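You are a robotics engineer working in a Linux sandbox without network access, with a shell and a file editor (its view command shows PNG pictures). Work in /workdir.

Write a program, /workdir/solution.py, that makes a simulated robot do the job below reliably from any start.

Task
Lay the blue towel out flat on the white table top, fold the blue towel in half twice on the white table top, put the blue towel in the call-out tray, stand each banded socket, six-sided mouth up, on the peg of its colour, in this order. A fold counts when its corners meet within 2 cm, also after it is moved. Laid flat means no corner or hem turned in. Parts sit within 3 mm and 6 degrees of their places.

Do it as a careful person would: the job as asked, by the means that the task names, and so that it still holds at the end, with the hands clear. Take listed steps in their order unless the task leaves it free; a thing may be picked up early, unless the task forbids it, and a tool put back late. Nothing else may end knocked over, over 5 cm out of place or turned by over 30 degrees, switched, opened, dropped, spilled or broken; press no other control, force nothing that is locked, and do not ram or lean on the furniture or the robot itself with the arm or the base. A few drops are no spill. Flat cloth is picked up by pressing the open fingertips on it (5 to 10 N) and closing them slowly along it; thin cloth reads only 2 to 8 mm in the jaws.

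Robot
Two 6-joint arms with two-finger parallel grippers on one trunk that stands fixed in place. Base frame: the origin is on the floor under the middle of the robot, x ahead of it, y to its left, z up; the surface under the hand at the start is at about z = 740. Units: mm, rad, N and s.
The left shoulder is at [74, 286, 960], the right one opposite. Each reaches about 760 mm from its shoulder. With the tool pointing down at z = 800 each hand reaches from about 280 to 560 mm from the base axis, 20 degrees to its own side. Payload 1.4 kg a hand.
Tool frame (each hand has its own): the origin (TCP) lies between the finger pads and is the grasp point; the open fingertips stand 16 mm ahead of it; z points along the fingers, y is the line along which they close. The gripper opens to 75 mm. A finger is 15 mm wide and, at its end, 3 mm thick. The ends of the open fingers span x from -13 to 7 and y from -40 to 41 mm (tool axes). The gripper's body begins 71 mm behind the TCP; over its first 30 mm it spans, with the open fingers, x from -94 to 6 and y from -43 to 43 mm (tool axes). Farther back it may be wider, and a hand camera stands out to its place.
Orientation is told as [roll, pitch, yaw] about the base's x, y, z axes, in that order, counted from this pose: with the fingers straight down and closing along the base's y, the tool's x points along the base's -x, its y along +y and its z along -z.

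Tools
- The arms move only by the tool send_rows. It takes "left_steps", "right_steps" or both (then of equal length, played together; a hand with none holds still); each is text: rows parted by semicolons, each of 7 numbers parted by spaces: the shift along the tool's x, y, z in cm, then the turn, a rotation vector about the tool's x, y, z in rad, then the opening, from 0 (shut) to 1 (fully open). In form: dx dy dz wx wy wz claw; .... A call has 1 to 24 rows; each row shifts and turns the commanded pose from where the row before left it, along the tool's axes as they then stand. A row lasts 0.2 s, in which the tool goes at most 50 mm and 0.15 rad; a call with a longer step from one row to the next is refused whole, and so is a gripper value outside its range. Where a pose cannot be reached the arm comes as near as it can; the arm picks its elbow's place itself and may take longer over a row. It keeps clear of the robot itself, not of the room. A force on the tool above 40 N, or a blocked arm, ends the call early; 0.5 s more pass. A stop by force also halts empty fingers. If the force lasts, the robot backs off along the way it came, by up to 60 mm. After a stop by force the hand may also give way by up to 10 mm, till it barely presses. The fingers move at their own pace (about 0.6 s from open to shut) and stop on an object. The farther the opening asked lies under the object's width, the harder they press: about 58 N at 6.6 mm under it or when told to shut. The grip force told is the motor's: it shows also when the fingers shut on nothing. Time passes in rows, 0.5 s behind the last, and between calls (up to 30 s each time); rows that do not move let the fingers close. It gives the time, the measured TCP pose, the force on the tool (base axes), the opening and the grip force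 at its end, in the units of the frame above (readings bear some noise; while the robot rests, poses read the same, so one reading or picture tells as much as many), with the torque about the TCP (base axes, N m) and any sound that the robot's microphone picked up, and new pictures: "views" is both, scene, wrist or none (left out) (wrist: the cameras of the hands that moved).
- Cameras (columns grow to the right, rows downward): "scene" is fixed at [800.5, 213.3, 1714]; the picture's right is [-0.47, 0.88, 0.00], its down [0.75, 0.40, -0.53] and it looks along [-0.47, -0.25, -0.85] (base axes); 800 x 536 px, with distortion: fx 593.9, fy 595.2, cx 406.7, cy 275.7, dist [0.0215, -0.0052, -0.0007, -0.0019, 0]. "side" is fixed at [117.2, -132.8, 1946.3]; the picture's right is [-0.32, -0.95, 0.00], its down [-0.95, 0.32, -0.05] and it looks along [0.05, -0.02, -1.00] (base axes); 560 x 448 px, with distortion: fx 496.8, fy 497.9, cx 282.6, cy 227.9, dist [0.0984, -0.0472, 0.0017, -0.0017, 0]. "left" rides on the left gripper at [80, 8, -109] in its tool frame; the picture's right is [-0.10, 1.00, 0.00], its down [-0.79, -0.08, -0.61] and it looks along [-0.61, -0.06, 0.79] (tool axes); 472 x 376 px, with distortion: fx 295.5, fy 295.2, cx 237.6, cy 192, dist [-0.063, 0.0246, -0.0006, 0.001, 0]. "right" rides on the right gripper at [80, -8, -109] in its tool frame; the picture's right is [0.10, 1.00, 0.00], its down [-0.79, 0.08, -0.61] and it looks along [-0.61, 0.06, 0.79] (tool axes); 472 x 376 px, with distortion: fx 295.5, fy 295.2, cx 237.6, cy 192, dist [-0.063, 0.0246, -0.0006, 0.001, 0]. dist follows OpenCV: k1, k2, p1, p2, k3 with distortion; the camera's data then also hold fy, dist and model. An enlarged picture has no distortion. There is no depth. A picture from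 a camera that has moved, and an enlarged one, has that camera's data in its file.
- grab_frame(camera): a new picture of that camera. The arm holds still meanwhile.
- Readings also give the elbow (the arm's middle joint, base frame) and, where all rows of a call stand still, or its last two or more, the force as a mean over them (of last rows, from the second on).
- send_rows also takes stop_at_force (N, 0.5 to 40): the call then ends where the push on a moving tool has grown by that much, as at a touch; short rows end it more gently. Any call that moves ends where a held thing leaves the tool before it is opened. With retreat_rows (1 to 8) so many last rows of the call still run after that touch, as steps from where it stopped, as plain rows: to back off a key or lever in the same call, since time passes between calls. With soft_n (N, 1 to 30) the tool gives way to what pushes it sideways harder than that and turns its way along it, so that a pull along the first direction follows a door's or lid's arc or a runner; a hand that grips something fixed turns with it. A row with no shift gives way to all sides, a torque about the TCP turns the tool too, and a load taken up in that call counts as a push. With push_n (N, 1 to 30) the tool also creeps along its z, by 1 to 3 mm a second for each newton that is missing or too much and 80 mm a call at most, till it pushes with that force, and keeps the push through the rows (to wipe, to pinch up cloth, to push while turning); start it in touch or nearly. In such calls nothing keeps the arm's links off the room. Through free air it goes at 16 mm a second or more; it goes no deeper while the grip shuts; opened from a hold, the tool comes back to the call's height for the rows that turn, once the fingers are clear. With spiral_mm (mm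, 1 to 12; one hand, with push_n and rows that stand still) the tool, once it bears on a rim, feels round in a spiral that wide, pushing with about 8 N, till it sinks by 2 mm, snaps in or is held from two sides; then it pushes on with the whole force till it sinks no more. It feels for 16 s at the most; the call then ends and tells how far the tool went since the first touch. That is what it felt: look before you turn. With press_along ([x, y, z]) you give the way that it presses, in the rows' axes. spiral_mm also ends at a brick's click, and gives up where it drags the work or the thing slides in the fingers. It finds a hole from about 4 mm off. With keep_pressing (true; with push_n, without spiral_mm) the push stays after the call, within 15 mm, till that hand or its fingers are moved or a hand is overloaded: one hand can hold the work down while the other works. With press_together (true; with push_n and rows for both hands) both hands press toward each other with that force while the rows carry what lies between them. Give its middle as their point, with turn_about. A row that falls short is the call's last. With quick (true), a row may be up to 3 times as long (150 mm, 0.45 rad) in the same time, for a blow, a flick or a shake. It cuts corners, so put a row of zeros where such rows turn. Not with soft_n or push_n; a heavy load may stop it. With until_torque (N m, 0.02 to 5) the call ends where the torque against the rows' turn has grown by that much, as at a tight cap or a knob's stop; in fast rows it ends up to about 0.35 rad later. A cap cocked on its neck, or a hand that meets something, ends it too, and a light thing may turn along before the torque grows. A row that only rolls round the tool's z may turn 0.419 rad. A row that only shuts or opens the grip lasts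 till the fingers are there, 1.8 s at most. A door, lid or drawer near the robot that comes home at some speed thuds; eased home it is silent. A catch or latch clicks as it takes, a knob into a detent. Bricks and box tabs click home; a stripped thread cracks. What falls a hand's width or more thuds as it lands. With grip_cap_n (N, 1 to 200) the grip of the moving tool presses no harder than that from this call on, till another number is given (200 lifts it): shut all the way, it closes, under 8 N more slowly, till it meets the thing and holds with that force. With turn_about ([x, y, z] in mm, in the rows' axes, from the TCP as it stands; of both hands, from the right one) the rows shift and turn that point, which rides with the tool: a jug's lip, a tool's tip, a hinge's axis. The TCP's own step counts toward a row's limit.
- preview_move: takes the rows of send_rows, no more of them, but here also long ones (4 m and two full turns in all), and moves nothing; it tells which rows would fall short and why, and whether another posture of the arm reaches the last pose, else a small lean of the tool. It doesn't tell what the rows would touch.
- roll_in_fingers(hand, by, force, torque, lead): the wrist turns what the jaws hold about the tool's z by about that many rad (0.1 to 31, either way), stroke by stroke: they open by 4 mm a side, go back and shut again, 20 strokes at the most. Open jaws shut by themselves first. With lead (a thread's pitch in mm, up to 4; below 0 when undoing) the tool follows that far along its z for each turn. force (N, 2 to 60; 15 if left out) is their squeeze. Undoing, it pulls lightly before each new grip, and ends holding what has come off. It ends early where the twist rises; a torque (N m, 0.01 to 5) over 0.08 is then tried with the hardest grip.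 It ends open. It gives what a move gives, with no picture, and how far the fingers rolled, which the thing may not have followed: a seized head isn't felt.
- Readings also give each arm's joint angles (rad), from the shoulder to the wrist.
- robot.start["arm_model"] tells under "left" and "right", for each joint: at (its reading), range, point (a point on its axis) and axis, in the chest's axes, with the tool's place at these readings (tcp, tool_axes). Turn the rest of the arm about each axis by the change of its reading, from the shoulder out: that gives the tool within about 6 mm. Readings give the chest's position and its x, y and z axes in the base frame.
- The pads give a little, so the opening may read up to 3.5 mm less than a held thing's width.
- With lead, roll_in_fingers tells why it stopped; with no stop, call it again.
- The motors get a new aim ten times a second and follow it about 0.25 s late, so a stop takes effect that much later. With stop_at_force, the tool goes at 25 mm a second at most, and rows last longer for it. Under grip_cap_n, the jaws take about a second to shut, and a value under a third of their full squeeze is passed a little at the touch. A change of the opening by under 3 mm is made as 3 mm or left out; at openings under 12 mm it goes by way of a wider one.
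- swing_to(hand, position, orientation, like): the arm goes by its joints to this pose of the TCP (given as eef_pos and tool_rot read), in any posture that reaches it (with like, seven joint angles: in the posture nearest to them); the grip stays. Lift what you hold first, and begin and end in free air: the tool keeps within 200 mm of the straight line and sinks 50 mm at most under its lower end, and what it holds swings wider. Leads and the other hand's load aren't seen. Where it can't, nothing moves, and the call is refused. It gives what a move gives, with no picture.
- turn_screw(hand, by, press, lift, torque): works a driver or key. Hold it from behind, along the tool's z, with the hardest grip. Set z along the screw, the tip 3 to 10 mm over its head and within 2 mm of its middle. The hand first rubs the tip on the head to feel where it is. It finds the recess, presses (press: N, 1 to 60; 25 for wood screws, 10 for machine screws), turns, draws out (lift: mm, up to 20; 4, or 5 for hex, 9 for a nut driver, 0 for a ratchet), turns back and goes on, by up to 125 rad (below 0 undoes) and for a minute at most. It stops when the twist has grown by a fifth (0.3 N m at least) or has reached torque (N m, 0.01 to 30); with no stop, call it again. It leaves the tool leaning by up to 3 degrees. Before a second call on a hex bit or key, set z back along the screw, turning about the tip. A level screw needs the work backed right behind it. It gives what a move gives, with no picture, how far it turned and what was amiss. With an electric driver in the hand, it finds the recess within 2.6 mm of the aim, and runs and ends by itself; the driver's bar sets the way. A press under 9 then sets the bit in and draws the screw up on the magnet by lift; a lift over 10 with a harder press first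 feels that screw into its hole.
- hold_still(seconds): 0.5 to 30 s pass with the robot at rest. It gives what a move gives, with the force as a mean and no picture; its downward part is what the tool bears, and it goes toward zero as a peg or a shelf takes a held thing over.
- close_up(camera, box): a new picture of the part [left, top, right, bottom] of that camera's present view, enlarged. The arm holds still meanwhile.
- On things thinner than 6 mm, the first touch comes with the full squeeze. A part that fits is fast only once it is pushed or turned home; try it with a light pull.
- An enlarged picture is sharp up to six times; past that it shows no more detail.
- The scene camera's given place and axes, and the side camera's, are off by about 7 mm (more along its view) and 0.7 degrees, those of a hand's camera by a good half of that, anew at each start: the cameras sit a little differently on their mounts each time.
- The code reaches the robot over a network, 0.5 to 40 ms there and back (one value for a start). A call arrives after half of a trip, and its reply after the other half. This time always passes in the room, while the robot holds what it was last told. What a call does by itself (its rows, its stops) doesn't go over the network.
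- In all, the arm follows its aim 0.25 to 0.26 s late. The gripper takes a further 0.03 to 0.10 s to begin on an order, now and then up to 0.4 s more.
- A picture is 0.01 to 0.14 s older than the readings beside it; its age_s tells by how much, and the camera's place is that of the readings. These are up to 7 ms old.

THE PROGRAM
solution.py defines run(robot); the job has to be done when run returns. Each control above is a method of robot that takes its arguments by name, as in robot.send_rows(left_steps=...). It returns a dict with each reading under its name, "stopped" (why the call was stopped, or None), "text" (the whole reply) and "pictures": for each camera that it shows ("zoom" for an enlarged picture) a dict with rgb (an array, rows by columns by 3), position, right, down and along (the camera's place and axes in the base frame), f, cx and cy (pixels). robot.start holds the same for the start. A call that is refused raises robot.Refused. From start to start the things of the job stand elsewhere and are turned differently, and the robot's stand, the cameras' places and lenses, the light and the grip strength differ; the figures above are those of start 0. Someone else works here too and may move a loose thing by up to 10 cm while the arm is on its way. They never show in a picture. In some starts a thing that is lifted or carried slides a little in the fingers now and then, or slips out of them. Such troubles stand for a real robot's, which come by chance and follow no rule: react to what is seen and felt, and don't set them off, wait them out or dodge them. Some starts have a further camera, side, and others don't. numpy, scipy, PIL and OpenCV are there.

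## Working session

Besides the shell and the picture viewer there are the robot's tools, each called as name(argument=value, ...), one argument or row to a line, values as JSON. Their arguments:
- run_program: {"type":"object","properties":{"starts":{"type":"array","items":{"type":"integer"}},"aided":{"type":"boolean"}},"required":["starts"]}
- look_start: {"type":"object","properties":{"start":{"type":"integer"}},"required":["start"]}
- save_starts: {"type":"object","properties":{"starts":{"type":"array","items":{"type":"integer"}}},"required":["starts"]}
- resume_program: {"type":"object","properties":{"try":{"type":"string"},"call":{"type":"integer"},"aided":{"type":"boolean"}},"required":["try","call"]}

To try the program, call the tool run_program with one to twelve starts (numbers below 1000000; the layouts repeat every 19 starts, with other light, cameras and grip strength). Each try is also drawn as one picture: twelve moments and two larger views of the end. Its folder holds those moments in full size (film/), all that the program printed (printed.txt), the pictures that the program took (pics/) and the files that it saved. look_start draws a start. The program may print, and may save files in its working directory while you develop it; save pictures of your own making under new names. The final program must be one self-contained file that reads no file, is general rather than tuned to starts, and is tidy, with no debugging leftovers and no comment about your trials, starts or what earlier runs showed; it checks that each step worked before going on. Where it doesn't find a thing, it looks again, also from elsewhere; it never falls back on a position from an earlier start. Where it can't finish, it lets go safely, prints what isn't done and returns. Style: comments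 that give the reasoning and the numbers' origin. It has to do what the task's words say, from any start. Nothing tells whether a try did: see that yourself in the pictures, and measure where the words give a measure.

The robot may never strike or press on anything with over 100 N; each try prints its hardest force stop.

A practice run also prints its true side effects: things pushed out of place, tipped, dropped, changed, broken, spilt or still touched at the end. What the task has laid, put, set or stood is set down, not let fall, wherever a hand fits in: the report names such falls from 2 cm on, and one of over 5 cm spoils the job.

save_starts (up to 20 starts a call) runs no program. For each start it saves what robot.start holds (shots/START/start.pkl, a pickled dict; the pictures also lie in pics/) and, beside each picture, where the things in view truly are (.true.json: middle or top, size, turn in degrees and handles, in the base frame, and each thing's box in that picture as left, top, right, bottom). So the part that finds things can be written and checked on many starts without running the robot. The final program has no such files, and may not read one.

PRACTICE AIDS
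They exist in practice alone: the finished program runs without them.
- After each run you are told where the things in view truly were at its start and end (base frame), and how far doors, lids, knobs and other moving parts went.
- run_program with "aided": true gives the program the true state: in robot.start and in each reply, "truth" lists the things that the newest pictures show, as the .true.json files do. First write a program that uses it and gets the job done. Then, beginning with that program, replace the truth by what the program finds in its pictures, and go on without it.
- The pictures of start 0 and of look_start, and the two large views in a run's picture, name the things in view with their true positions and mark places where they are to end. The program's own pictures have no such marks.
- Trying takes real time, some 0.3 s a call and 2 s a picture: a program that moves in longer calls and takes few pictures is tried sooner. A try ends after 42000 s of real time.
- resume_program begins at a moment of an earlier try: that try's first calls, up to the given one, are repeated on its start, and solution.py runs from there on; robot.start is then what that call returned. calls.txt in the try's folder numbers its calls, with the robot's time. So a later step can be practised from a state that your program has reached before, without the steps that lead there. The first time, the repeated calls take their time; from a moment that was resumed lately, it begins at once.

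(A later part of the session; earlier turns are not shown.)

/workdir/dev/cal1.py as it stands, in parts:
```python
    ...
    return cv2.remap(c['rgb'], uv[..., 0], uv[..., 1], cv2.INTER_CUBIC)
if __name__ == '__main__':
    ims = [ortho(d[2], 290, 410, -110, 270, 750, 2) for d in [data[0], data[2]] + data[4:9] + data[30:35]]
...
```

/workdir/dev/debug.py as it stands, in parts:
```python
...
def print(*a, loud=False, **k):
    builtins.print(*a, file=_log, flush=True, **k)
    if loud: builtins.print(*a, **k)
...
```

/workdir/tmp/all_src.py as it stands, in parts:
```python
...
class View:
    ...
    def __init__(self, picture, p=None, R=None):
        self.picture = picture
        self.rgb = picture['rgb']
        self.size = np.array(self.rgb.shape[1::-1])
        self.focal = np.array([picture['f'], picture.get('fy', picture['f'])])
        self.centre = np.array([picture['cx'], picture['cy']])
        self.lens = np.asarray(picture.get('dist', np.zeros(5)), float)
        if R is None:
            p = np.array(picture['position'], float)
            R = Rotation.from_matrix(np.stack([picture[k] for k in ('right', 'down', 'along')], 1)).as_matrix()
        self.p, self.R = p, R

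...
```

run_program(
  starts=[300,301,302,303,304,305,306,307,308,309,310,311],
)

```text
start 300: the program ran to its end; ended at 2348 s after 1249 calls; force stops 0; side effects: none; picture: runs/159_start300/film.png
truly, at the start (base frame, mm): blue towel middle [383.0, 101.0, 765.0], its own corners [[455.0, 214.0, 743.0], [404.0, 139.0, 741.0], [330.0, -45.0, 742.0], [309.0, 132.0, 741.0]], 21% lying open; white table top top [500.0, -170.0, 740.0], turned 90.0 degrees; call-out tray top [479.0, 380.0, 744.0], turned -90.0 degrees; red banded socket middle [272.0, 468.0, 755.0], turned -108.0 degrees; blue banded socket middle [237.0, 223.0, 755.0], turned 94.0 degrees; green banded socket middle [232.0, 360.0, 755.0], turned -119.0 degrees; yellow banded socket middle [271.0, 330.0, 755.0], turned 13.0 degrees; purple banded socket middle [200.0, 59.0, 755.0], turned 52.0 degrees; orange banded socket middle [213.0, 506.0, 755.0], turned -102.0 degrees; white banded socket middle [231.0, 300.0, 755.0], turned 97.0 degrees; black banded socket middle [272.0, 516.0, 755.0], turned -73.0 degrees; pink banded socket middle [204.0, 450.0, 755.0], turned -109.0 degrees; call-out tray middle [445.0, 380.0, 754.0], turned -90.0 degrees
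truly, at the end (base frame, mm): blue towel middle [464.0, 348.0, 748.0], its own corners [[530.0, 242.0, 752.0], [530.0, 247.0, 746.0], [496.0, 245.0, 750.0], [528.0, 243.0, 745.0]], 25% lying open; white table top top [500.0, -170.0, 740.0], turned 90.0 degrees; call-out tray top [479.0, 380.0, 744.0], turned -90.0 degrees; red banded socket middle [355.0, 521.0, 773.0], turned -118.0 degrees; blue banded socket middle [355.0, 485.0, 773.0], turned 157.0 degrees; green banded socket middle [355.0, 450.0, 773.0], turned -95.0 degrees; yellow banded socket middle [355.0, 415.0, 773.0], turned 69.0 degrees; purple banded socket middle [355.0, 380.0, 773.0], turned 126.0 degrees; orange banded socket middle [355.0, 345.0, 773.0], turned -94.0 degrees; white banded socket middle [355.0, 310.0, 773.0], turned 134.0 degrees; black banded socket middle [355.0, 274.0, 773.0], turned -11.0 degrees; pink banded socket middle [355.0, 239.0, 773.0], turned -38.0 degrees
The job is done.

start 301: the program ran to its end; ended at 794 s after 465 calls; force stops 0; side effects: none; picture: runs/159_start301/film.png
truly, at the start (base frame, mm): blue towel middle [371.0, -236.0, 763.0], its own corners [[439.0, -109.0, 742.0], [396.0, -199.0, 741.0], [323.0, -363.0, 741.0], [271.0, -204.0, 741.0]], 21% lying open; white table top top [500.0, -470.0, 740.0], turned 90.0 degrees; call-out tray top [479.0, 80.0, 744.0], turned -90.0 degrees; red banded socket middle [372.0, -124.0, 755.0], turned 99.0 degrees; blue banded socket middle [275.0, -54.0, 755.0], turned 153.0 degrees; green banded socket middle [198.0, 134.0, 755.0], turned -51.0 degrees; yellow banded socket middle [234.0, 84.0, 755.0], turned 157.0 degrees; purple banded socket middle [194.0, 37.0,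 755.0], turned -97.0 degrees; orange banded socket middle [192.0, 188.0, 755.0], turned -102.0 degrees; white banded socket middle [213.0, -64.0, 755.0], turned 73.0 degrees; black banded socket middle [197.0, 244.0, 755.0], turned -12.0 degrees; pink banded socket middle [276.0, 186.0, 755.0], turned -179.0 degrees; call-out tray middle [445.0, 80.0, 754.0], turned -90.0 degrees
truly, at the end (base frame, mm): blue towel middle [484.0, 73.0, 747.0], its own corners [[558.0, -28.0, 750.0], [555.0, -26.0, 748.0], [562.0, -25.0, 747.0], [559.0, -25.0, 745.0]], 27% lying open; white table top top [500.0, -470.0, 740.0], turned 90.0 degrees; call-out tray top [479.0, 80.0, 744.0], turned -90.0 degrees; red banded socket middle [355.0, 221.0, 773.0], turned -144.0 degrees; blue banded socket middle [355.0, 186.0, 773.0], turned 154.0 degrees; green banded socket middle [355.0, 151.0, 773.0], turned -150.0 degrees; yellow banded socket middle [355.0, 115.0, 773.0], turned -105.0 degrees; purple banded socket middle [355.0, 80.0, 773.0], turned -18.0 degrees; orange banded socket middle [355.0, 45.0, 773.0], turned -39.0 degrees; white banded socket middle [355.0, 10.0, 773.0], turned 173.0 degrees; black banded socket middle [355.0, -26.0, 773.0], turned 49.0 degrees; pink banded socket middle [355.0, -61.0, 773.0], turned 172.0 degrees; spring retainer middle [225.0, 627.0, 744.0], turned -90.0 degrees; rocker arm middle [254.0, 555.0, 745.0], turned -90.0 degrees; cover nut middle [290.0, 638.0, 745.0], turned -90.0 degrees
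The job is done.

start 302: the program ran to its end; ended at 3333 s after 1729 calls; force stops 0; side effects: none; picture: runs/159_start302/film.png
truly, at the start (base frame, mm): blue towel middle [382.0, -293.0, 764.0], its own corners [[462.0, -197.0, 751.0], [392.0, -272.0, 741.0], [321.0, -413.0, 741.0], [302.0, -257.0, 741.0]], 20% lying open; white table top top [500.0, -470.0, 740.0], turned 90.0 degrees; call-out tray top [479.0, 80.0, 744.0], turned -90.0 degrees; red banded socket middle [253.0, 41.0, 755.0], turned -97.0 degrees; blue banded socket middle [278.0, -74.0, 755.0], turned 67.0 degrees; green banded socket middle [230.0, 132.0, 755.0], turned 171.0 degrees; yellow banded socket middle [274.0, -8.0, 755.0], turned 77.0 degrees; purple banded socket middle [225.0, -157.0, 755.0], turned 81.0 degrees; orange banded socket middle [199.0, 216.0, 755.0], turned -63.0 degrees; white banded socket middle [270.0, 86.0, 755.0], turned -98.0 degrees; black banded socket middle [190.0, 113.0, 755.0], turned -104.0 degrees; pink banded socket middle [250.0, 256.0, 755.0], turned -133.0 degrees; call-out tray middle [445.0, 80.0, 754.0], turned -90.0 degrees
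truly, at the end (base frame, mm): blue towel middle [493.0, 63.0, 748.0], its own corners [[576.0, -23.0, 745.0], [573.0, -22.0, 748.0], [573.0, -38.0, 749.0], [572.0, -30.0, 759.0]], 26% lying open; white table top top [500.0, -470.0, 740.0], turned 90.0 degrees; call-out tray top [479.0, 80.0, 744.0], turned -90.0 degrees; red banded socket middle [355.0, 220.0, 773.0], turned -33.0 degrees; blue banded socket middle [355.0, 185.0, 773.0], turned -152.0 degrees; green banded socket middle [355.0, 151.0, 773.0], turned -99.0 degrees; yellow banded socket middle [355.0, 115.0, 773.0], turned 58.0 degrees; purple banded socket middle [355.0, 80.0, 773.0], turned 139.0 degrees; orange banded socket middle [355.0, 45.0, 773.0], turned 13.0 degrees; white banded socket middle [355.0, 9.0, 773.0], turned -97.0 degrees; black banded socket middle [356.0, -26.0, 773.0], turned -21.0 degrees; pink banded socket middle [355.0, -61.0, 773.0], turned -162.0 degrees; guide plate middle [276.0, 425.0, 748.0], turned -90.0 degrees
The job is done.

start 303: the program ran to its end; ended at 1829 s after 968 calls; force stops 0; side effects: none; picture: runs/159_start303/film.png
truly, at the start (base frame, mm): blue towel middle [402.0, 44.0, 766.0], its own corners [[470.0, 172.0, 748.0], [417.0, 75.0, 742.0], [349.0, -57.0, 741.0], [312.0, 34.0, 742.0]], 17% lying open; white table top top [500.0, -170.0, 740.0], turned 90.0 degrees; call-out tray top [479.0, 380.0, 744.0], turned -90.0 degrees; red banded socket middle [213.0, 310.0, 755.0], turned -66.0 degrees; blue banded socket middle [194.0, 202.0, 755.0], turned 137.0 degrees; green banded socket middle [208.0, 358.0, 755.0], turned 32.0 degrees; yellow banded socket middle [263.0, 506.0, 755.0], turned -116.0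 degrees; purple banded socket middle [242.0, 582.0, 755.0], turned 47.0 degrees; orange banded socket middle [277.0, 432.0, 755.0], turned -107.0 degrees; white banded socket middle [254.0, 385.0, 755.0], turned -157.0 degrees; black banded socket middle [270.0, 276.0, 755.0], turned -53.0 degrees; pink banded socket middle [215.0, 156.0, 755.0], turned 176.0 degrees; call-out tray middle [445.0, 380.0, 754.0], turned -90.0 degrees; guide plate middle [276.0, 725.0, 748.0], turned -90.0 degrees
truly, at the end (base frame, mm): blue towel middle [461.0, 356.0, 748.0], its own corners [[529.0, 261.0, 751.0], [525.0, 254.0, 751.0], [530.0, 246.0, 751.0], [526.0, 246.0, 748.0]], 27% lying open; white table top top [500.0, -170.0, 740.0], turned 90.0 degrees; call-out tray top [479.0, 380.0, 744.0], turned -90.0 degrees; red banded socket middle [355.0, 521.0, 773.0], turned 0.0 degrees; blue banded socket middle [355.0, 485.0, 773.0], turned -157.0 degrees; green banded socket middle [355.0, 451.0, 773.0], turned 55.0 degrees; yellow banded socket middle [355.0, 415.0, 773.0], turned -105.0 degrees; purple banded socket middle [355.0, 380.0, 773.0], turned 48.0 degrees; orange banded socket middle [355.0, 345.0, 773.0], turned -42.0 degrees; white banded socket middle [355.0, 309.0, 773.0], turned -143.0 degrees; black banded socket middle [355.0, 274.0, 773.0], turned 17.0 degrees; pink banded socket middle [355.0, 239.0, 773.0], turned -77.0 degrees
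The job is done.

start 304: the program ran to its end; ended at 2963 s after 1576 calls; force stops 0; side effects: none; picture: runs/159_start304/film.png
truly, at the start (base frame, mm): blue towel middle [450.0, -269.0, 765.0], its own corners [[493.0, -145.0, 741.0], [457.0, -258.0, 741.0], [417.0, -411.0, 742.0], [390.0, -253.0, 741.0]], 21% lying open; white table top top [500.0, -470.0, 740.0], turned 90.0 degrees; call-out tray top [479.0, 80.0, 744.0], turned -90.0 degrees; red banded socket middle [203.0, -159.0, 755.0], turned -57.0 degrees; blue banded socket middle [264.0, 17.0, 755.0], turned 99.0 degrees; green banded socket middle [253.0, -31.0, 755.0], turned -4.0 degrees; yellow banded socket middle [247.0, -96.0, 755.0], turned -84.0 degrees; purple banded socket middle [213.0, 262.0, 755.0], turned 42.0 degrees; orange banded socket middle [261.0, 158.0, 755.0], turned -83.0 degrees; white banded socket middle [242.0, 60.0, 755.0], turned -63.0 degrees; black banded socket middle [262.0, 109.0, 755.0], turned 71.0 degrees; pink banded socket middle [190.0, 132.0, 755.0], turned -86.0 degrees; call-out tray middle [445.0, 80.0, 754.0], turned -90.0 degrees
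truly, at the end (base frame, mm): blue towel middle [423.0, -351.0, 745.0], its own corners [[295.0, -551.0, 741.0], [403.0, -560.0, 743.0], [426.0, -150.0, 744.0], [383.0, -150.0, 763.0]], 60% lying open; white table top top [500.0, -470.0, 740.0], turned 90.0 degrees; call-out tray top [479.0, 80.0, 744.0], turned -90.0 degrees; red banded socket middle [212.0, 22.0, 755.0], turned -80.0 degrees; blue banded socket middle [264.0, 17.0, 755.0], turned 99.0 degrees; green banded socket middle [253.0, -31.0, 755.0], turned -4.0 degrees; yellow banded socket middle [213.0, -22.0, 755.0], turned -130.0 degrees; purple banded socket middle [213.0, 262.0, 755.0], turned 42.0 degrees; orange banded socket middle [261.0, 158.0, 755.0], turned -83.0 degrees; white banded socket middle [242.0, 60.0, 755.0], turned -63.0 degrees; black banded socket middle [262.0, 109.0, 755.0], turned 71.0 degrees; pink banded socket middle [190.0, 132.0, 755.0], turned -86.0 degrees; spring retainer middle [225.0, 627.0, 744.0], turned -90.0 degrees; rocker arm middle [254.0, 555.0, 745.0], turned -90.0 degrees; cover nut middle [290.0, 638.0, 745.0], turned -90.0 degrees
Not done: the towel is not folded in the tray, and the sockets are not on their pegs (the towel would not lie flat).

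start 305: the program ran to its end; ended at 729 s after 426 calls; force stops 0; side effects: none; picture: runs/159_start305/film.png
truly, at the start (base frame, mm): blue towel middle [369.0, -295.0, 761.0], its own corners [[455.0, -197.0, 748.0], [378.0, -284.0, 741.0], [327.0, -428.0, 742.0], [255.0, -271.0, 741.0]], 22% lying open; white table top top [500.0, -470.0, 740.0], turned 90.0 degrees; call-out tray top [479.0, 80.0, 744.0], turned -90.0 degrees; red banded socket middle [251.0, 128.0, 755.0], turned 60.0 degrees; blue banded socket middle [233.0, -102.0, 755.0], turned -81.0 degrees; green banded socket middle [263.0, 217.0, 755.0], turned -73.0 degrees; yellow banded socket middle [205.0, 182.0, 755.0], turned 134.0 degrees; purple banded socket middle [267.0, 45.0, 755.0], turned -121.0 degrees; orange banded socket middle [230.0, -203.0, 755.0], turned -12.0 degrees; white banded socket middle [200.0, 98.0, 755.0], turned -6.0 degrees; black banded socket middle [190.0, -6.0, 755.0], turned -87.0 degrees; pink banded socket middle [207.0, 271.0, 755.0], turned -130.0 degrees; call-out tray middle [445.0, 80.0, 754.0], turned -90.0 degrees; guide plate middle [276.0, 425.0, 748.0], turned -90.0 degrees
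truly, at the end (base frame, mm): blue towel middle [474.0, 60.0, 748.0], its own corners [[538.0, -25.0, 750.0], [516.0, -53.0, 750.0], [538.0, -55.0, 748.0], [537.0, -54.0, 745.0]], 27% lying open; white table top top [500.0, -470.0, 740.0], turned 90.0 degrees; call-out tray top [479.0, 80.0, 744.0], turned -90.0 degrees; red banded socket middle [355.0, 221.0, 773.0], turned 120.0 degrees; blue banded socket middle [355.0, 186.0, 773.0], turned -12.0 degrees; green banded socket middle [355.0, 151.0, 773.0], turned 17.0 degrees; yellow banded socket middle [355.0, 116.0, 773.0], turned -160.0 degrees; purple banded socket middle [355.0, 80.0, 773.0], turned -120.0 degrees; orange banded socket middle [354.0, 45.0, 773.0], turned 77.0 degrees; white banded socket middle [355.0, 10.0, 773.0], turned 81.0 degrees; black banded socket middle [354.0, -25.0, 773.0], turned -17.0 degrees; pink banded socket middle [354.0, -60.0, 773.0], turned -73.0 degrees; rocker arm middle [254.0, 503.0, 745.0], turned -90.0 degrees
The job is done.

start 306: the program ran to its end; ended at 3106 s after 1601 calls; force stops 0; side effects: none; picture: runs/159_start306/film.png
truly, at the start (base frame, mm): blue towel middle [380.0, 92.0, 767.0], its own corners [[462.0, 195.0, 753.0], [400.0, 82.0, 741.0], [299.0, -4.0, 742.0], [324.0, 102.0, 741.0]], 16% lying open; white table top top [500.0, -170.0, 740.0], turned 90.0 degrees; call-out tray top [479.0, 380.0, 744.0], turned -90.0 degrees; red banded socket middle [196.0, 150.0, 755.0], turned 7.0 degrees; blue banded socket middle [246.0, 448.0, 755.0], turned 126.0 degrees; green banded socket middle [198.0, 424.0, 755.0], turned -66.0 degrees; yellow banded socket middle [247.0, 383.0, 755.0], turned -179.0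 degrees; purple banded socket middle [266.0, 524.0, 755.0], turned -11.0 degrees; orange banded socket middle [204.0, 477.0, 755.0], turned -163.0 degrees; white banded socket middle [264.0, 282.0, 755.0], turned -129.0 degrees; black banded socket middle [193.0, 309.0, 755.0], turned 75.0 degrees; pink banded socket middle [246.0, 113.0, 755.0], turned -145.0 degrees; call-out tray middle [445.0, 380.0, 754.0], turned -90.0 degrees
truly, at the end (base frame, mm): blue towel middle [436.0, -224.0, 746.0], its own corners [[361.0, -444.0, 744.0], [401.0, -376.0, 743.0], [452.0, -12.0, 743.0], [364.0, -25.0, 770.0]], 54% lying open; white table top top [500.0, -170.0, 740.0], turned 90.0 degrees; call-out tray top [479.0, 380.0, 744.0], turned -90.0 degrees; red banded socket middle [196.0, 150.0, 755.0], turned 7.0 degrees; blue banded socket middle [246.0, 448.0, 755.0], turned 126.0 degrees; green banded socket middle [198.0, 424.0, 755.0], turned -66.0 degrees; yellow banded socket middle [247.0, 383.0, 755.0], turned -179.0 degrees; purple banded socket middle [266.0, 524.0, 755.0], turned -11.0 degrees; orange banded socket middle [204.0, 477.0, 755.0], turned -163.0 degrees; white banded socket middle [264.0, 282.0, 755.0], turned -129.0 degrees; black banded socket middle [193.0, 309.0, 755.0], turned 75.0 degrees; pink banded socket middle [242.0, 175.0, 755.0], turned -135.0 degrees
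Not done: the towel is not folded in the tray, and the sockets are not on their pegs (the towel would not lie flat).

start 307: the program ran to its end; ended at 1747 s after 979 calls; force stops 0; side effects: none; picture: runs/159_start307/film.png
truly, at the start (base frame, mm): blue towel middle [349.0, -270.0, 767.0], its own corners [[464.0, -217.0, 744.0], [346.0, -264.0, 741.0], [215.0, -301.0, 746.0], [365.0, -208.0, 744.0]], 19% lying open; white table top top [304.0, -474.0, 740.0], turned 45.0 degrees; call-out tray top [678.0, -70.0, 744.0], turned -135.0 degrees; red banded socket middle [345.0, 3.0, 755.0], turned -80.0 degrees; blue banded socket middle [443.0, -1.0, 755.0], turned 161.0 degrees; green banded socket middle [470.0, 32.0, 755.0], turned 156.0 degrees; yellow banded socket middle [523.0, 68.0, 755.0], turned 75.0 degrees; purple banded socket middle [385.0, 51.0, 755.0], turned 124.0 degrees; orange banded socket middle [580.0, 205.0, 755.0], turned -145.0 degrees; white banded socket middle [621.0, 240.0, 755.0], turned -111.0 degrees; black banded socket middle [549.0, 114.0, 755.0], turned -153.0 degrees; pink banded socket middle [533.0, 174.0, 755.0], turned -161.0 degrees; call-out tray middle [654.0, -46.0, 754.0], turned -135.0 degrees
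truly, at the end (base frame, mm): blue towel middle [693.0, -61.0, 747.0], its own corners [[657.0, -179.0, 750.0], [656.0, -179.0, 748.0], [657.0, -178.0, 746.0], [656.0, -178.0, 745.0]], 27% lying open; white table top top [304.0, -474.0, 740.0], turned 45.0 degrees; call-out tray top [680.0, -73.0, 744.0], turned -135.0 degrees; red banded socket middle [694.0, 114.0, 773.0], turned -75.0 degrees; blue banded socket middle [669.0, 89.0, 773.0], turned 146.0 degrees; green banded socket middle [644.0, 64.0, 773.0], turned 140.0 degrees; yellow banded socket middle [619.0, 39.0, 773.0], turned 50.0 degrees; purple banded socket middle [594.0, 15.0, 773.0], turned 108.0 degrees; orange banded socket middle [568.0, -10.0, 773.0], turned 176.0 degrees; white banded socket middle [543.0, -35.0, 773.0], turned 143.0 degrees; black banded socket middle [518.0, -59.0, 773.0], turned -173.0 degrees; pink banded socket middle [493.0, -84.0, 773.0], turned -129.0 degrees; folded orange t-shirt middle [-190.0, -785.0, 769.0], turned -134.0 degrees; folded orange t-shirt middle [-174.0, -793.0, 749.0], turned -136.0 degrees
The job is done.

start 308: the program ran to its end; ended at 3048 s after 1503 calls; force stops 0; side effects: none; picture: runs/159_start308/film.png
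truly, at the start (base frame, mm): blue towel middle [380.0, 97.0, 768.0], its own corners [[454.0, 202.0, 741.0], [396.0, 142.0, 741.0], [325.0, -29.0, 741.0], [334.0, 147.0, 741.0]], 18% lying open; white table top top [500.0, -170.0, 740.0], turned 90.0 degrees; call-out tray top [479.0, 380.0, 744.0], turned -90.0 degrees; red banded socket middle [276.0, 334.0, 755.0], turned 119.0 degrees; blue banded socket middle [195.0, 447.0, 755.0], turned -139.0 degrees; green banded socket middle [250.0, 545.0, 755.0], turned 67.0 degrees; yellow banded socket middle [189.0, 522.0, 755.0], turned -25.0 degrees; purple banded socket middle [280.0, 279.0, 755.0], turned -138.0 degrees; orange banded socket middle [253.0, 83.0, 755.0], turned 83.0 degrees; white banded socket middle [270.0, 443.0, 755.0], turned 101.0 degrees; black banded socket middle [212.0, 318.0, 755.0], turned -84.0 degrees; pink banded socket middle [200.0, 257.0, 755.0], turned -56.0 degrees; call-out tray middle [445.0, 380.0, 754.0], turned -90.0 degrees; guide plate middle [276.0, 725.0, 748.0], turned -90.0 degrees
truly, at the end (base frame, mm): blue towel middle [364.0, -179.0, 750.0], its own corners [[271.0, -7.0, 741.0], [256.0, 0.0, 741.0], [365.0, -357.0, 741.0], [456.0, -350.0, 741.0]], 32% lying open; white table top top [500.0, -170.0, 740.0], turned 90.0 degrees; call-out tray top [479.0, 380.0, 744.0], turned -90.0 degrees; red banded socket middle [276.0, 334.0, 755.0], turned 119.0 degrees; blue banded socket middle [195.0, 447.0, 755.0], turned -139.0 degrees; green banded socket middle [250.0, 545.0, 755.0], turned 67.0 degrees; yellow banded socket middle [189.0, 522.0, 755.0], turned -25.0 degrees; purple banded socket middle [280.0, 279.0, 755.0], turned -138.0 degrees; orange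 banded socket middle [209.0, 145.0, 755.0], turned 111.0 degrees; white banded socket middle [270.0, 443.0, 755.0], turned 101.0 degrees; black banded socket middle [212.0, 318.0, 755.0], turned -84.0 degrees; pink banded socket middle [200.0, 257.0, 755.0], turned -56.0 degrees
Not done: the towel is not folded in the tray, and the sockets are not on their pegs (the towel would not lie flat).

start 309: the program ran to its end; ended at 2233 s after 1102 calls; force stops 0; side effects: none; picture: runs/159_start309/film.png
truly, at the start (base frame, mm): blue towel middle [336.0, -342.0, 767.0], its own corners [[467.0, -307.0, 747.0], [353.0, -331.0, 741.0], [210.0, -360.0, 741.0], [279.0, -274.0, 741.0]], 17% lying open; white table top top [304.0, -545.0, 740.0], turned 45.0 degrees; call-out tray top [678.0, -141.0, 744.0], turned -135.0 degrees; red banded socket middle [553.0, 61.0, 755.0], turned -154.0 degrees; blue banded socket middle [471.0, -11.0, 755.0], turned -113.0 degrees; green banded socket middle [590.0, 155.0, 755.0], turned 116.0 degrees; yellow banded socket middle [518.0, 34.0, 755.0], turned -24.0 degrees; purple banded socket middle [450.0, 35.0, 755.0], turned 6.0 degrees; orange banded socket middle [547.0, 113.0, 755.0], turned 176.0 degrees; white banded socket middle [410.0, -40.0, 755.0], turned 108.0 degrees; black banded socket middle [384.0, -80.0, 755.0], turned -65.0 degrees; pink banded socket middle [602.0, 74.0, 755.0], turned -143.0 degrees; call-out tray middle [654.0, -117.0, 754.0], turned -135.0 degrees
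truly, at the end (base frame, mm): blue towel middle [689.0, -143.0, 748.0], its own corners [[663.0, -261.0, 751.0], [663.0, -262.0, 745.0], [666.0, -263.0, 763.0], [667.0, -264.0, 752.0]], 26% lying open; white table top top [304.0, -545.0, 740.0], turned 45.0 degrees; call-out tray top [679.0, -142.0, 744.0], turned -135.0 degrees; red banded socket middle [692.0, 45.0, 773.0], turned -167.0 degrees; blue banded socket middle [667.0, 21.0, 773.0], turned -118.0 degrees; green banded socket middle [642.0, -4.0, 773.0], turned 95.0 degrees; yellow banded socket middle [617.0, -29.0, 773.0], turned -18.0 degrees; purple banded socket middle [592.0, -54.0, 773.0], turned 7.0 degrees; orange banded socket middle [567.0, -79.0, 773.0], turned -158.0 degrees; white banded socket middle [542.0, -104.0, 773.0], turned 103.0 degrees; black banded socket middle [517.0, -128.0, 773.0], turned -78.0 degrees; pink banded socket middle [492.0, -153.0, 773.0], turned -142.0 degrees; folded orange t-shirt middle [-190.0, -855.0, 769.0], turned -134.0 degrees; folded orange t-shirt middle [-174.0, -864.0, 749.0], turned -136.0 degrees
The job is done.

start 310: the program ran to its end; ended at 1241 s after 678 calls; force stops 0; side effects: none; picture: runs/159_start310/film.png
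truly, at the start (base frame, mm): blue towel middle [378.0, 95.0, 764.0], its own corners [[457.0, 214.0, 741.0], [409.0, 131.0, 741.0], [331.0, -5.0, 741.0], [271.0, 89.0, 741.0]], 19% lying open; white table top top [500.0, -170.0, 740.0], turned 90.0 degrees; call-out tray top [479.0, 380.0, 744.0], turned -90.0 degrees; red banded socket middle [250.0, 149.0, 755.0], turned -117.0 degrees; blue banded socket middle [237.0, 321.0, 755.0], turned 2.0 degrees; green banded socket middle [220.0, 417.0, 755.0], turned -88.0 degrees; yellow banded socket middle [243.0, 358.0, 755.0], turned 116.0 degrees; purple banded socket middle [231.0, 562.0, 755.0], turned 92.0 degrees; orange banded socket middle [268.0, 544.0, 755.0], turned -87.0 degrees; white banded socket middle [197.0, 373.0, 755.0], turned 61.0 degrees; black banded socket middle [208.0, 74.0, 755.0], turned -158.0 degrees; pink banded socket middle [257.0, 270.0, 755.0], turned -31.0 degrees; call-out tray middle [445.0, 380.0, 754.0], turned -90.0 degrees; guide plate middle [276.0, 725.0, 748.0], turned -90.0 degrees
truly, at the end (base frame, mm): blue towel middle [475.0, 362.0, 747.0], its own corners [[542.0, 257.0, 750.0], [539.0, 259.0, 748.0], [536.0, 252.0, 752.0], [532.0, 254.0, 750.0]], 27% lying open; white table top top [500.0, -170.0, 740.0], turned 90.0 degrees; call-out tray top [479.0, 380.0, 744.0], turned -90.0 degrees; red banded socket middle [355.0, 521.0, 773.0], turned -7.0 degrees; blue banded socket middle [355.0, 485.0, 773.0], turned 36.0 degrees; green banded socket middle [355.0, 450.0, 773.0], turned -79.0 degrees; yellow banded socket middle [355.0, 415.0, 773.0], turned 129.0 degrees; purple banded socket middle [355.0, 380.0, 773.0], turned 93.0 degrees; orange banded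 socket middle [355.0, 345.0, 773.0], turned -41.0 degrees; white banded socket middle [355.0, 309.0, 773.0], turned 147.0 degrees; black banded socket middle [355.0, 274.0, 773.0], turned -130.0 degrees; pink banded socket middle [355.0, 239.0, 773.0], turned -112.0 degrees
The job is done.

start 311: the program ran to its end; ended at 3022 s after 1542 calls; force stops 0; side effects: none; picture: runs/159_start311/film.png
truly, at the start (base frame, mm): blue towel middle [397.0, -260.0, 768.0], its own corners [[517.0, -193.0, 741.0], [432.0, -250.0, 741.0], [251.0, -316.0, 741.0], [350.0, -186.0, 741.0]], 20% lying open; white table top top [304.0, -474.0, 740.0], turned 45.0 degrees; call-out tray top [678.0, -70.0, 744.0], turned -135.0 degrees; red banded socket middle [430.0, 8.0, 755.0], turned -157.0 degrees; blue banded socket middle [424.0, -40.0, 755.0], turned -175.0 degrees; green banded socket middle [297.0, -60.0, 755.0], turned 97.0 degrees; yellow banded socket middle [515.0, 65.0, 755.0], turned 95.0 degrees; purple banded socket middle [566.0, 163.0, 755.0], turned -68.0 degrees; orange banded socket middle [576.0, 218.0, 755.0], turned 37.0 degrees; white banded socket middle [487.0, 116.0, 755.0], turned -174.0 degrees; black banded socket middle [262.0, -85.0, 755.0], turned -33.0 degrees; pink banded socket middle [656.0, 210.0, 755.0], turned -67.0 degrees
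truly, at the end (base frame, mm): blue towel middle [377.0, -412.0, 746.0], its own corners [[419.0, -184.0, 759.0], [255.0, -213.0, 741.0], [279.0, -640.0, 741.0], [455.0, -583.0, 754.0]], 65% lying open; white table top top [304.0, -474.0, 740.0], turned 45.0 degrees; call-out tray top [678.0, -70.0, 744.0], turned -135.0 degrees; red banded socket middle [430.0, 8.0, 755.0], turned -157.0 degrees; blue banded socket middle [424.0, -40.0, 755.0], turned -175.0 degrees; green banded socket middle [297.0, -60.0, 755.0], turned 97.0 degrees; yellow banded socket middle [515.0, 65.0, 755.0], turned 95.0 degrees; purple banded socket middle [566.0, 163.0, 755.0], turned -68.0 degrees; orange banded socket middle [576.0, 218.0, 755.0], turned 37.0 degrees; white banded socket middle [487.0, 116.0, 755.0], turned -174.0 degrees; black banded socket middle [262.0, -85.0, 755.0], turned -33.0 degrees; pink banded socket middle [656.0, 210.0, 755.0], turned -67.0 degrees; folded orange t-shirt middle [-190.0, -785.0, 769.0], turned -134.0 degrees; folded orange t-shirt middle [-174.0, -793.0, 749.0], turned -136.0 degrees
Not done: the towel is not folded in the tray, and the sockets are not on their pegs (the towel would not lie flat).
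```

```bash
cd /workdir; ls runs/159_start304 runs/159_start304/pics | head -30; ls runs/159_start304/pics | wc -l; sed -n 200,215p runs/159_start304/calls.txt | cut -c1-250; python3 - <<'EOF'
import numpy as np
C = {300:[[530,242,752],[530,247,746],[496,245,750],[528,243,745]],301:[[558,-28,750],[555,-26,748],[562,-25,747],[559,-25,745]],302:[[576,-23,745],[573,-22,748],[573,-38,749],[572,-30,759]],303:[[529,261,751],[525,254,751],[530,246,751],[526,246,748]],305:[[538,-25,750],[516,-53,750],[538,-55,748],[537,-54,745]],307:[[657,-179,750],[656,-179,748],[657,-178,746],[656,-178,745]],309:[[663,-261,751],[663,-262,745],[666,-263,763],[667,-264,752]],310:[[542,257,750],[539,259,748],[536,252,752],[532,254,750]]}
for k,c in C.items():
    c=np.array(c,float); print(k, round(np.linalg.norm(c[:,None]-c,axis=-1).max(),1))
EOF
```

```text
runs/159_start304:
calls.txt
film
film.png
pics
printed.txt
solution.py

runs/159_start304/pics:
000_left.json
000_left.png
000_right.json
000_right.png
000_scene.json
000_scene.png
000_side.json
000_side.png
002_scene.json
002_scene.png
003_zoom.json
003_zoom.png
004_zoom.json
004_zoom.png
009_left.json
009_left.png
013_left.json
013_left.png
017_left.json
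017_left.png
020_left.json
630
200 377.8 s hold_still
201 377.8 s grab_frame
202 379.1 s send_rows
203 380.2 s send_rows
204 380.9 s send_rows
205 383.0 s send_rows
206 385.1 s send_rows
207 389.4 s send_rows
208 390.3 s send_rows
209 392.9 s send_rows
210 395.9 s send_rows
211 398.8 s send_rows
212 404.1 s send_rows
213 405.2 s send_rows
214 406.6 s send_rows
215 408.7 s send_rows
300 34.3
301 7.1
302 16.2
303 15.6
305 35.6
307 5.2
309 18.3
310 10.4
```

```bash
cd /workdir; cat runs/159_start304/pics/003_zoom.json; echo; cat runs/159_start304/pics/004_zoom.json; echo; cat dev/off.py | head -40; cat > dev/sheet.py <<'EOF'
import sys, glob, json, cv2, numpy as np
def zooms(d):
    side = np.array(json.load(open(d + '/pics/000_side.json'))['position'] if 'position' in json.load(open(d + '/pics/000_side.json')) else [0,0,0])
    T = {int(l.split()[0]): float(l.split()[1]) for l in open(d + '/calls.txt') if l[0].isdigit()}
    out = []
    for f in sorted(glob.glob(d + '/pics/*_zoom.json'), key=lambda f: int(f.split('/')[-1].split('_')[0])):
        j = json.load(open(f)); n = int(f.split('/')[-1].split('_')[0])
        if np.linalg.norm(np.array(j['position']) - side) < 50: out.append((n, T.get(n, 0), f[:-5] + '.png'))
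    return out
if __name__ == '__main__':
    for s in sys.argv[1:]:
        d = '/workdir/runs/159_start' + s
        tiles = []
        for n, t, f in zooms(d):
            im = cv2.imread(f); h, w = im.shape[:2]; m = min(h, w)
            im = cv2.resize(im, (200, 200), interpolation=cv2.INTER_AREA)
            cv2.putText(im, '%d t%d' % (n, t), (2, 14), 0, 0.5, (0, 0, 255), 2); tiles.append(im)
        while len(tiles) % 9: tiles.append(np.zeros_like(tiles[0]))
        cv2.imwrite('/workdir/tmp/sheet%s.png' % s, np.vstack([np.hstack(tiles[i:i + 9]) for i in range(0, len(tiles), 9)]))
EOF
cd dev; python3 sheet.py 304 306 308 311
```

```text
{"position": [534.3, 864.5, 1774.3], "right": [-0.9357, 0.3527, 0.0], "down": [0.2478, 0.6574, -0.7117], "along": [-0.251, -0.6659, -0.7025], "f": 2145.4, "cx": 523.9, "cy": -32.9, "age_s": 0.025}
{"position": [81.8, -460.3, 2272.1], "right": [0.7029, -0.7113, 0.0], "down": [-0.6872, -0.6791, -0.2582], "along": [0.1836, 0.1815, -0.9661], "f": 2131.3, "cx": 562.5, "cy": 423.5, "age_s": 0.031}
import sys, pickle, glob, json
sys.path.insert(0, '/workdir/dev')
from core import *
np.set_printoptions(suppress=True, linewidth=200, precision=1)
def fmt(a, n=0):
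    a = np.round(np.asarray(a, float), n)
    return str((a.astype(int) if n == 0 else a).tolist()).replace(' ', '')
import core
core.fmt = fmt; core.Q = {}; core.log = lambda *a, **k: None
def views(run):
    out = {}
    for d in pickle.load(open('/workdir/runs/%s/views.pkl' % run, 'rb')):
        pic = dict(d['pic']); f = glob.glob('/workdir/runs/%s/v%03d_%s.*g' % (run, d['n'], d['name'])); im = cv2.imread(f[0]) if f else None
        if im is None: continue
        pic['rgb'] = im[..., ::-1].copy()
        v = View(pic, d['p'], d['R']); v.d = d; v.name = d['name']; v.n = d['n']; out[d['n']] = v
    return out
def start(n): return pickle.load(open('/workdir/shots/%d/start.pkl' % n, 'rb'))
def save(name, rgb): cv2.imwrite('/workdir/tmp/' + name, np.clip(np.nan_to_num(rgb), 0, 255).astype(np.uint8)[..., ::-1])
def rig_of(run):
    s = pickle.load(open('/workdir/runs/%s/state.pkl' % run, 'rb')); rig = Rig.__new__(Rig); rig.fixed = s['fixed']; rig.arms = {}; rig.jaws = {h: 75.0 for h in HANDS}
    for h in HANDS:
        a = Arm.__new__(Arm); a.hand = h; a.error, a.mount = s['arms'][h]; rig.arms[h] = a
    shop = Shop.__new__(Shop); shop.rig, shop.rail = rig, Rail(*s['rail']); rig.ground = shop.ground
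    shop.edge = TableEdge.__new__(TableEdge); vars(shop.edge).update(s['edge']); shop.lane = Lane.__new__(Lane); vars(shop.lane).update(s['lane']); shop.sockets = dict(s['sockets']); shop.bay_filling = 10.0
    return rig, shop, s
```

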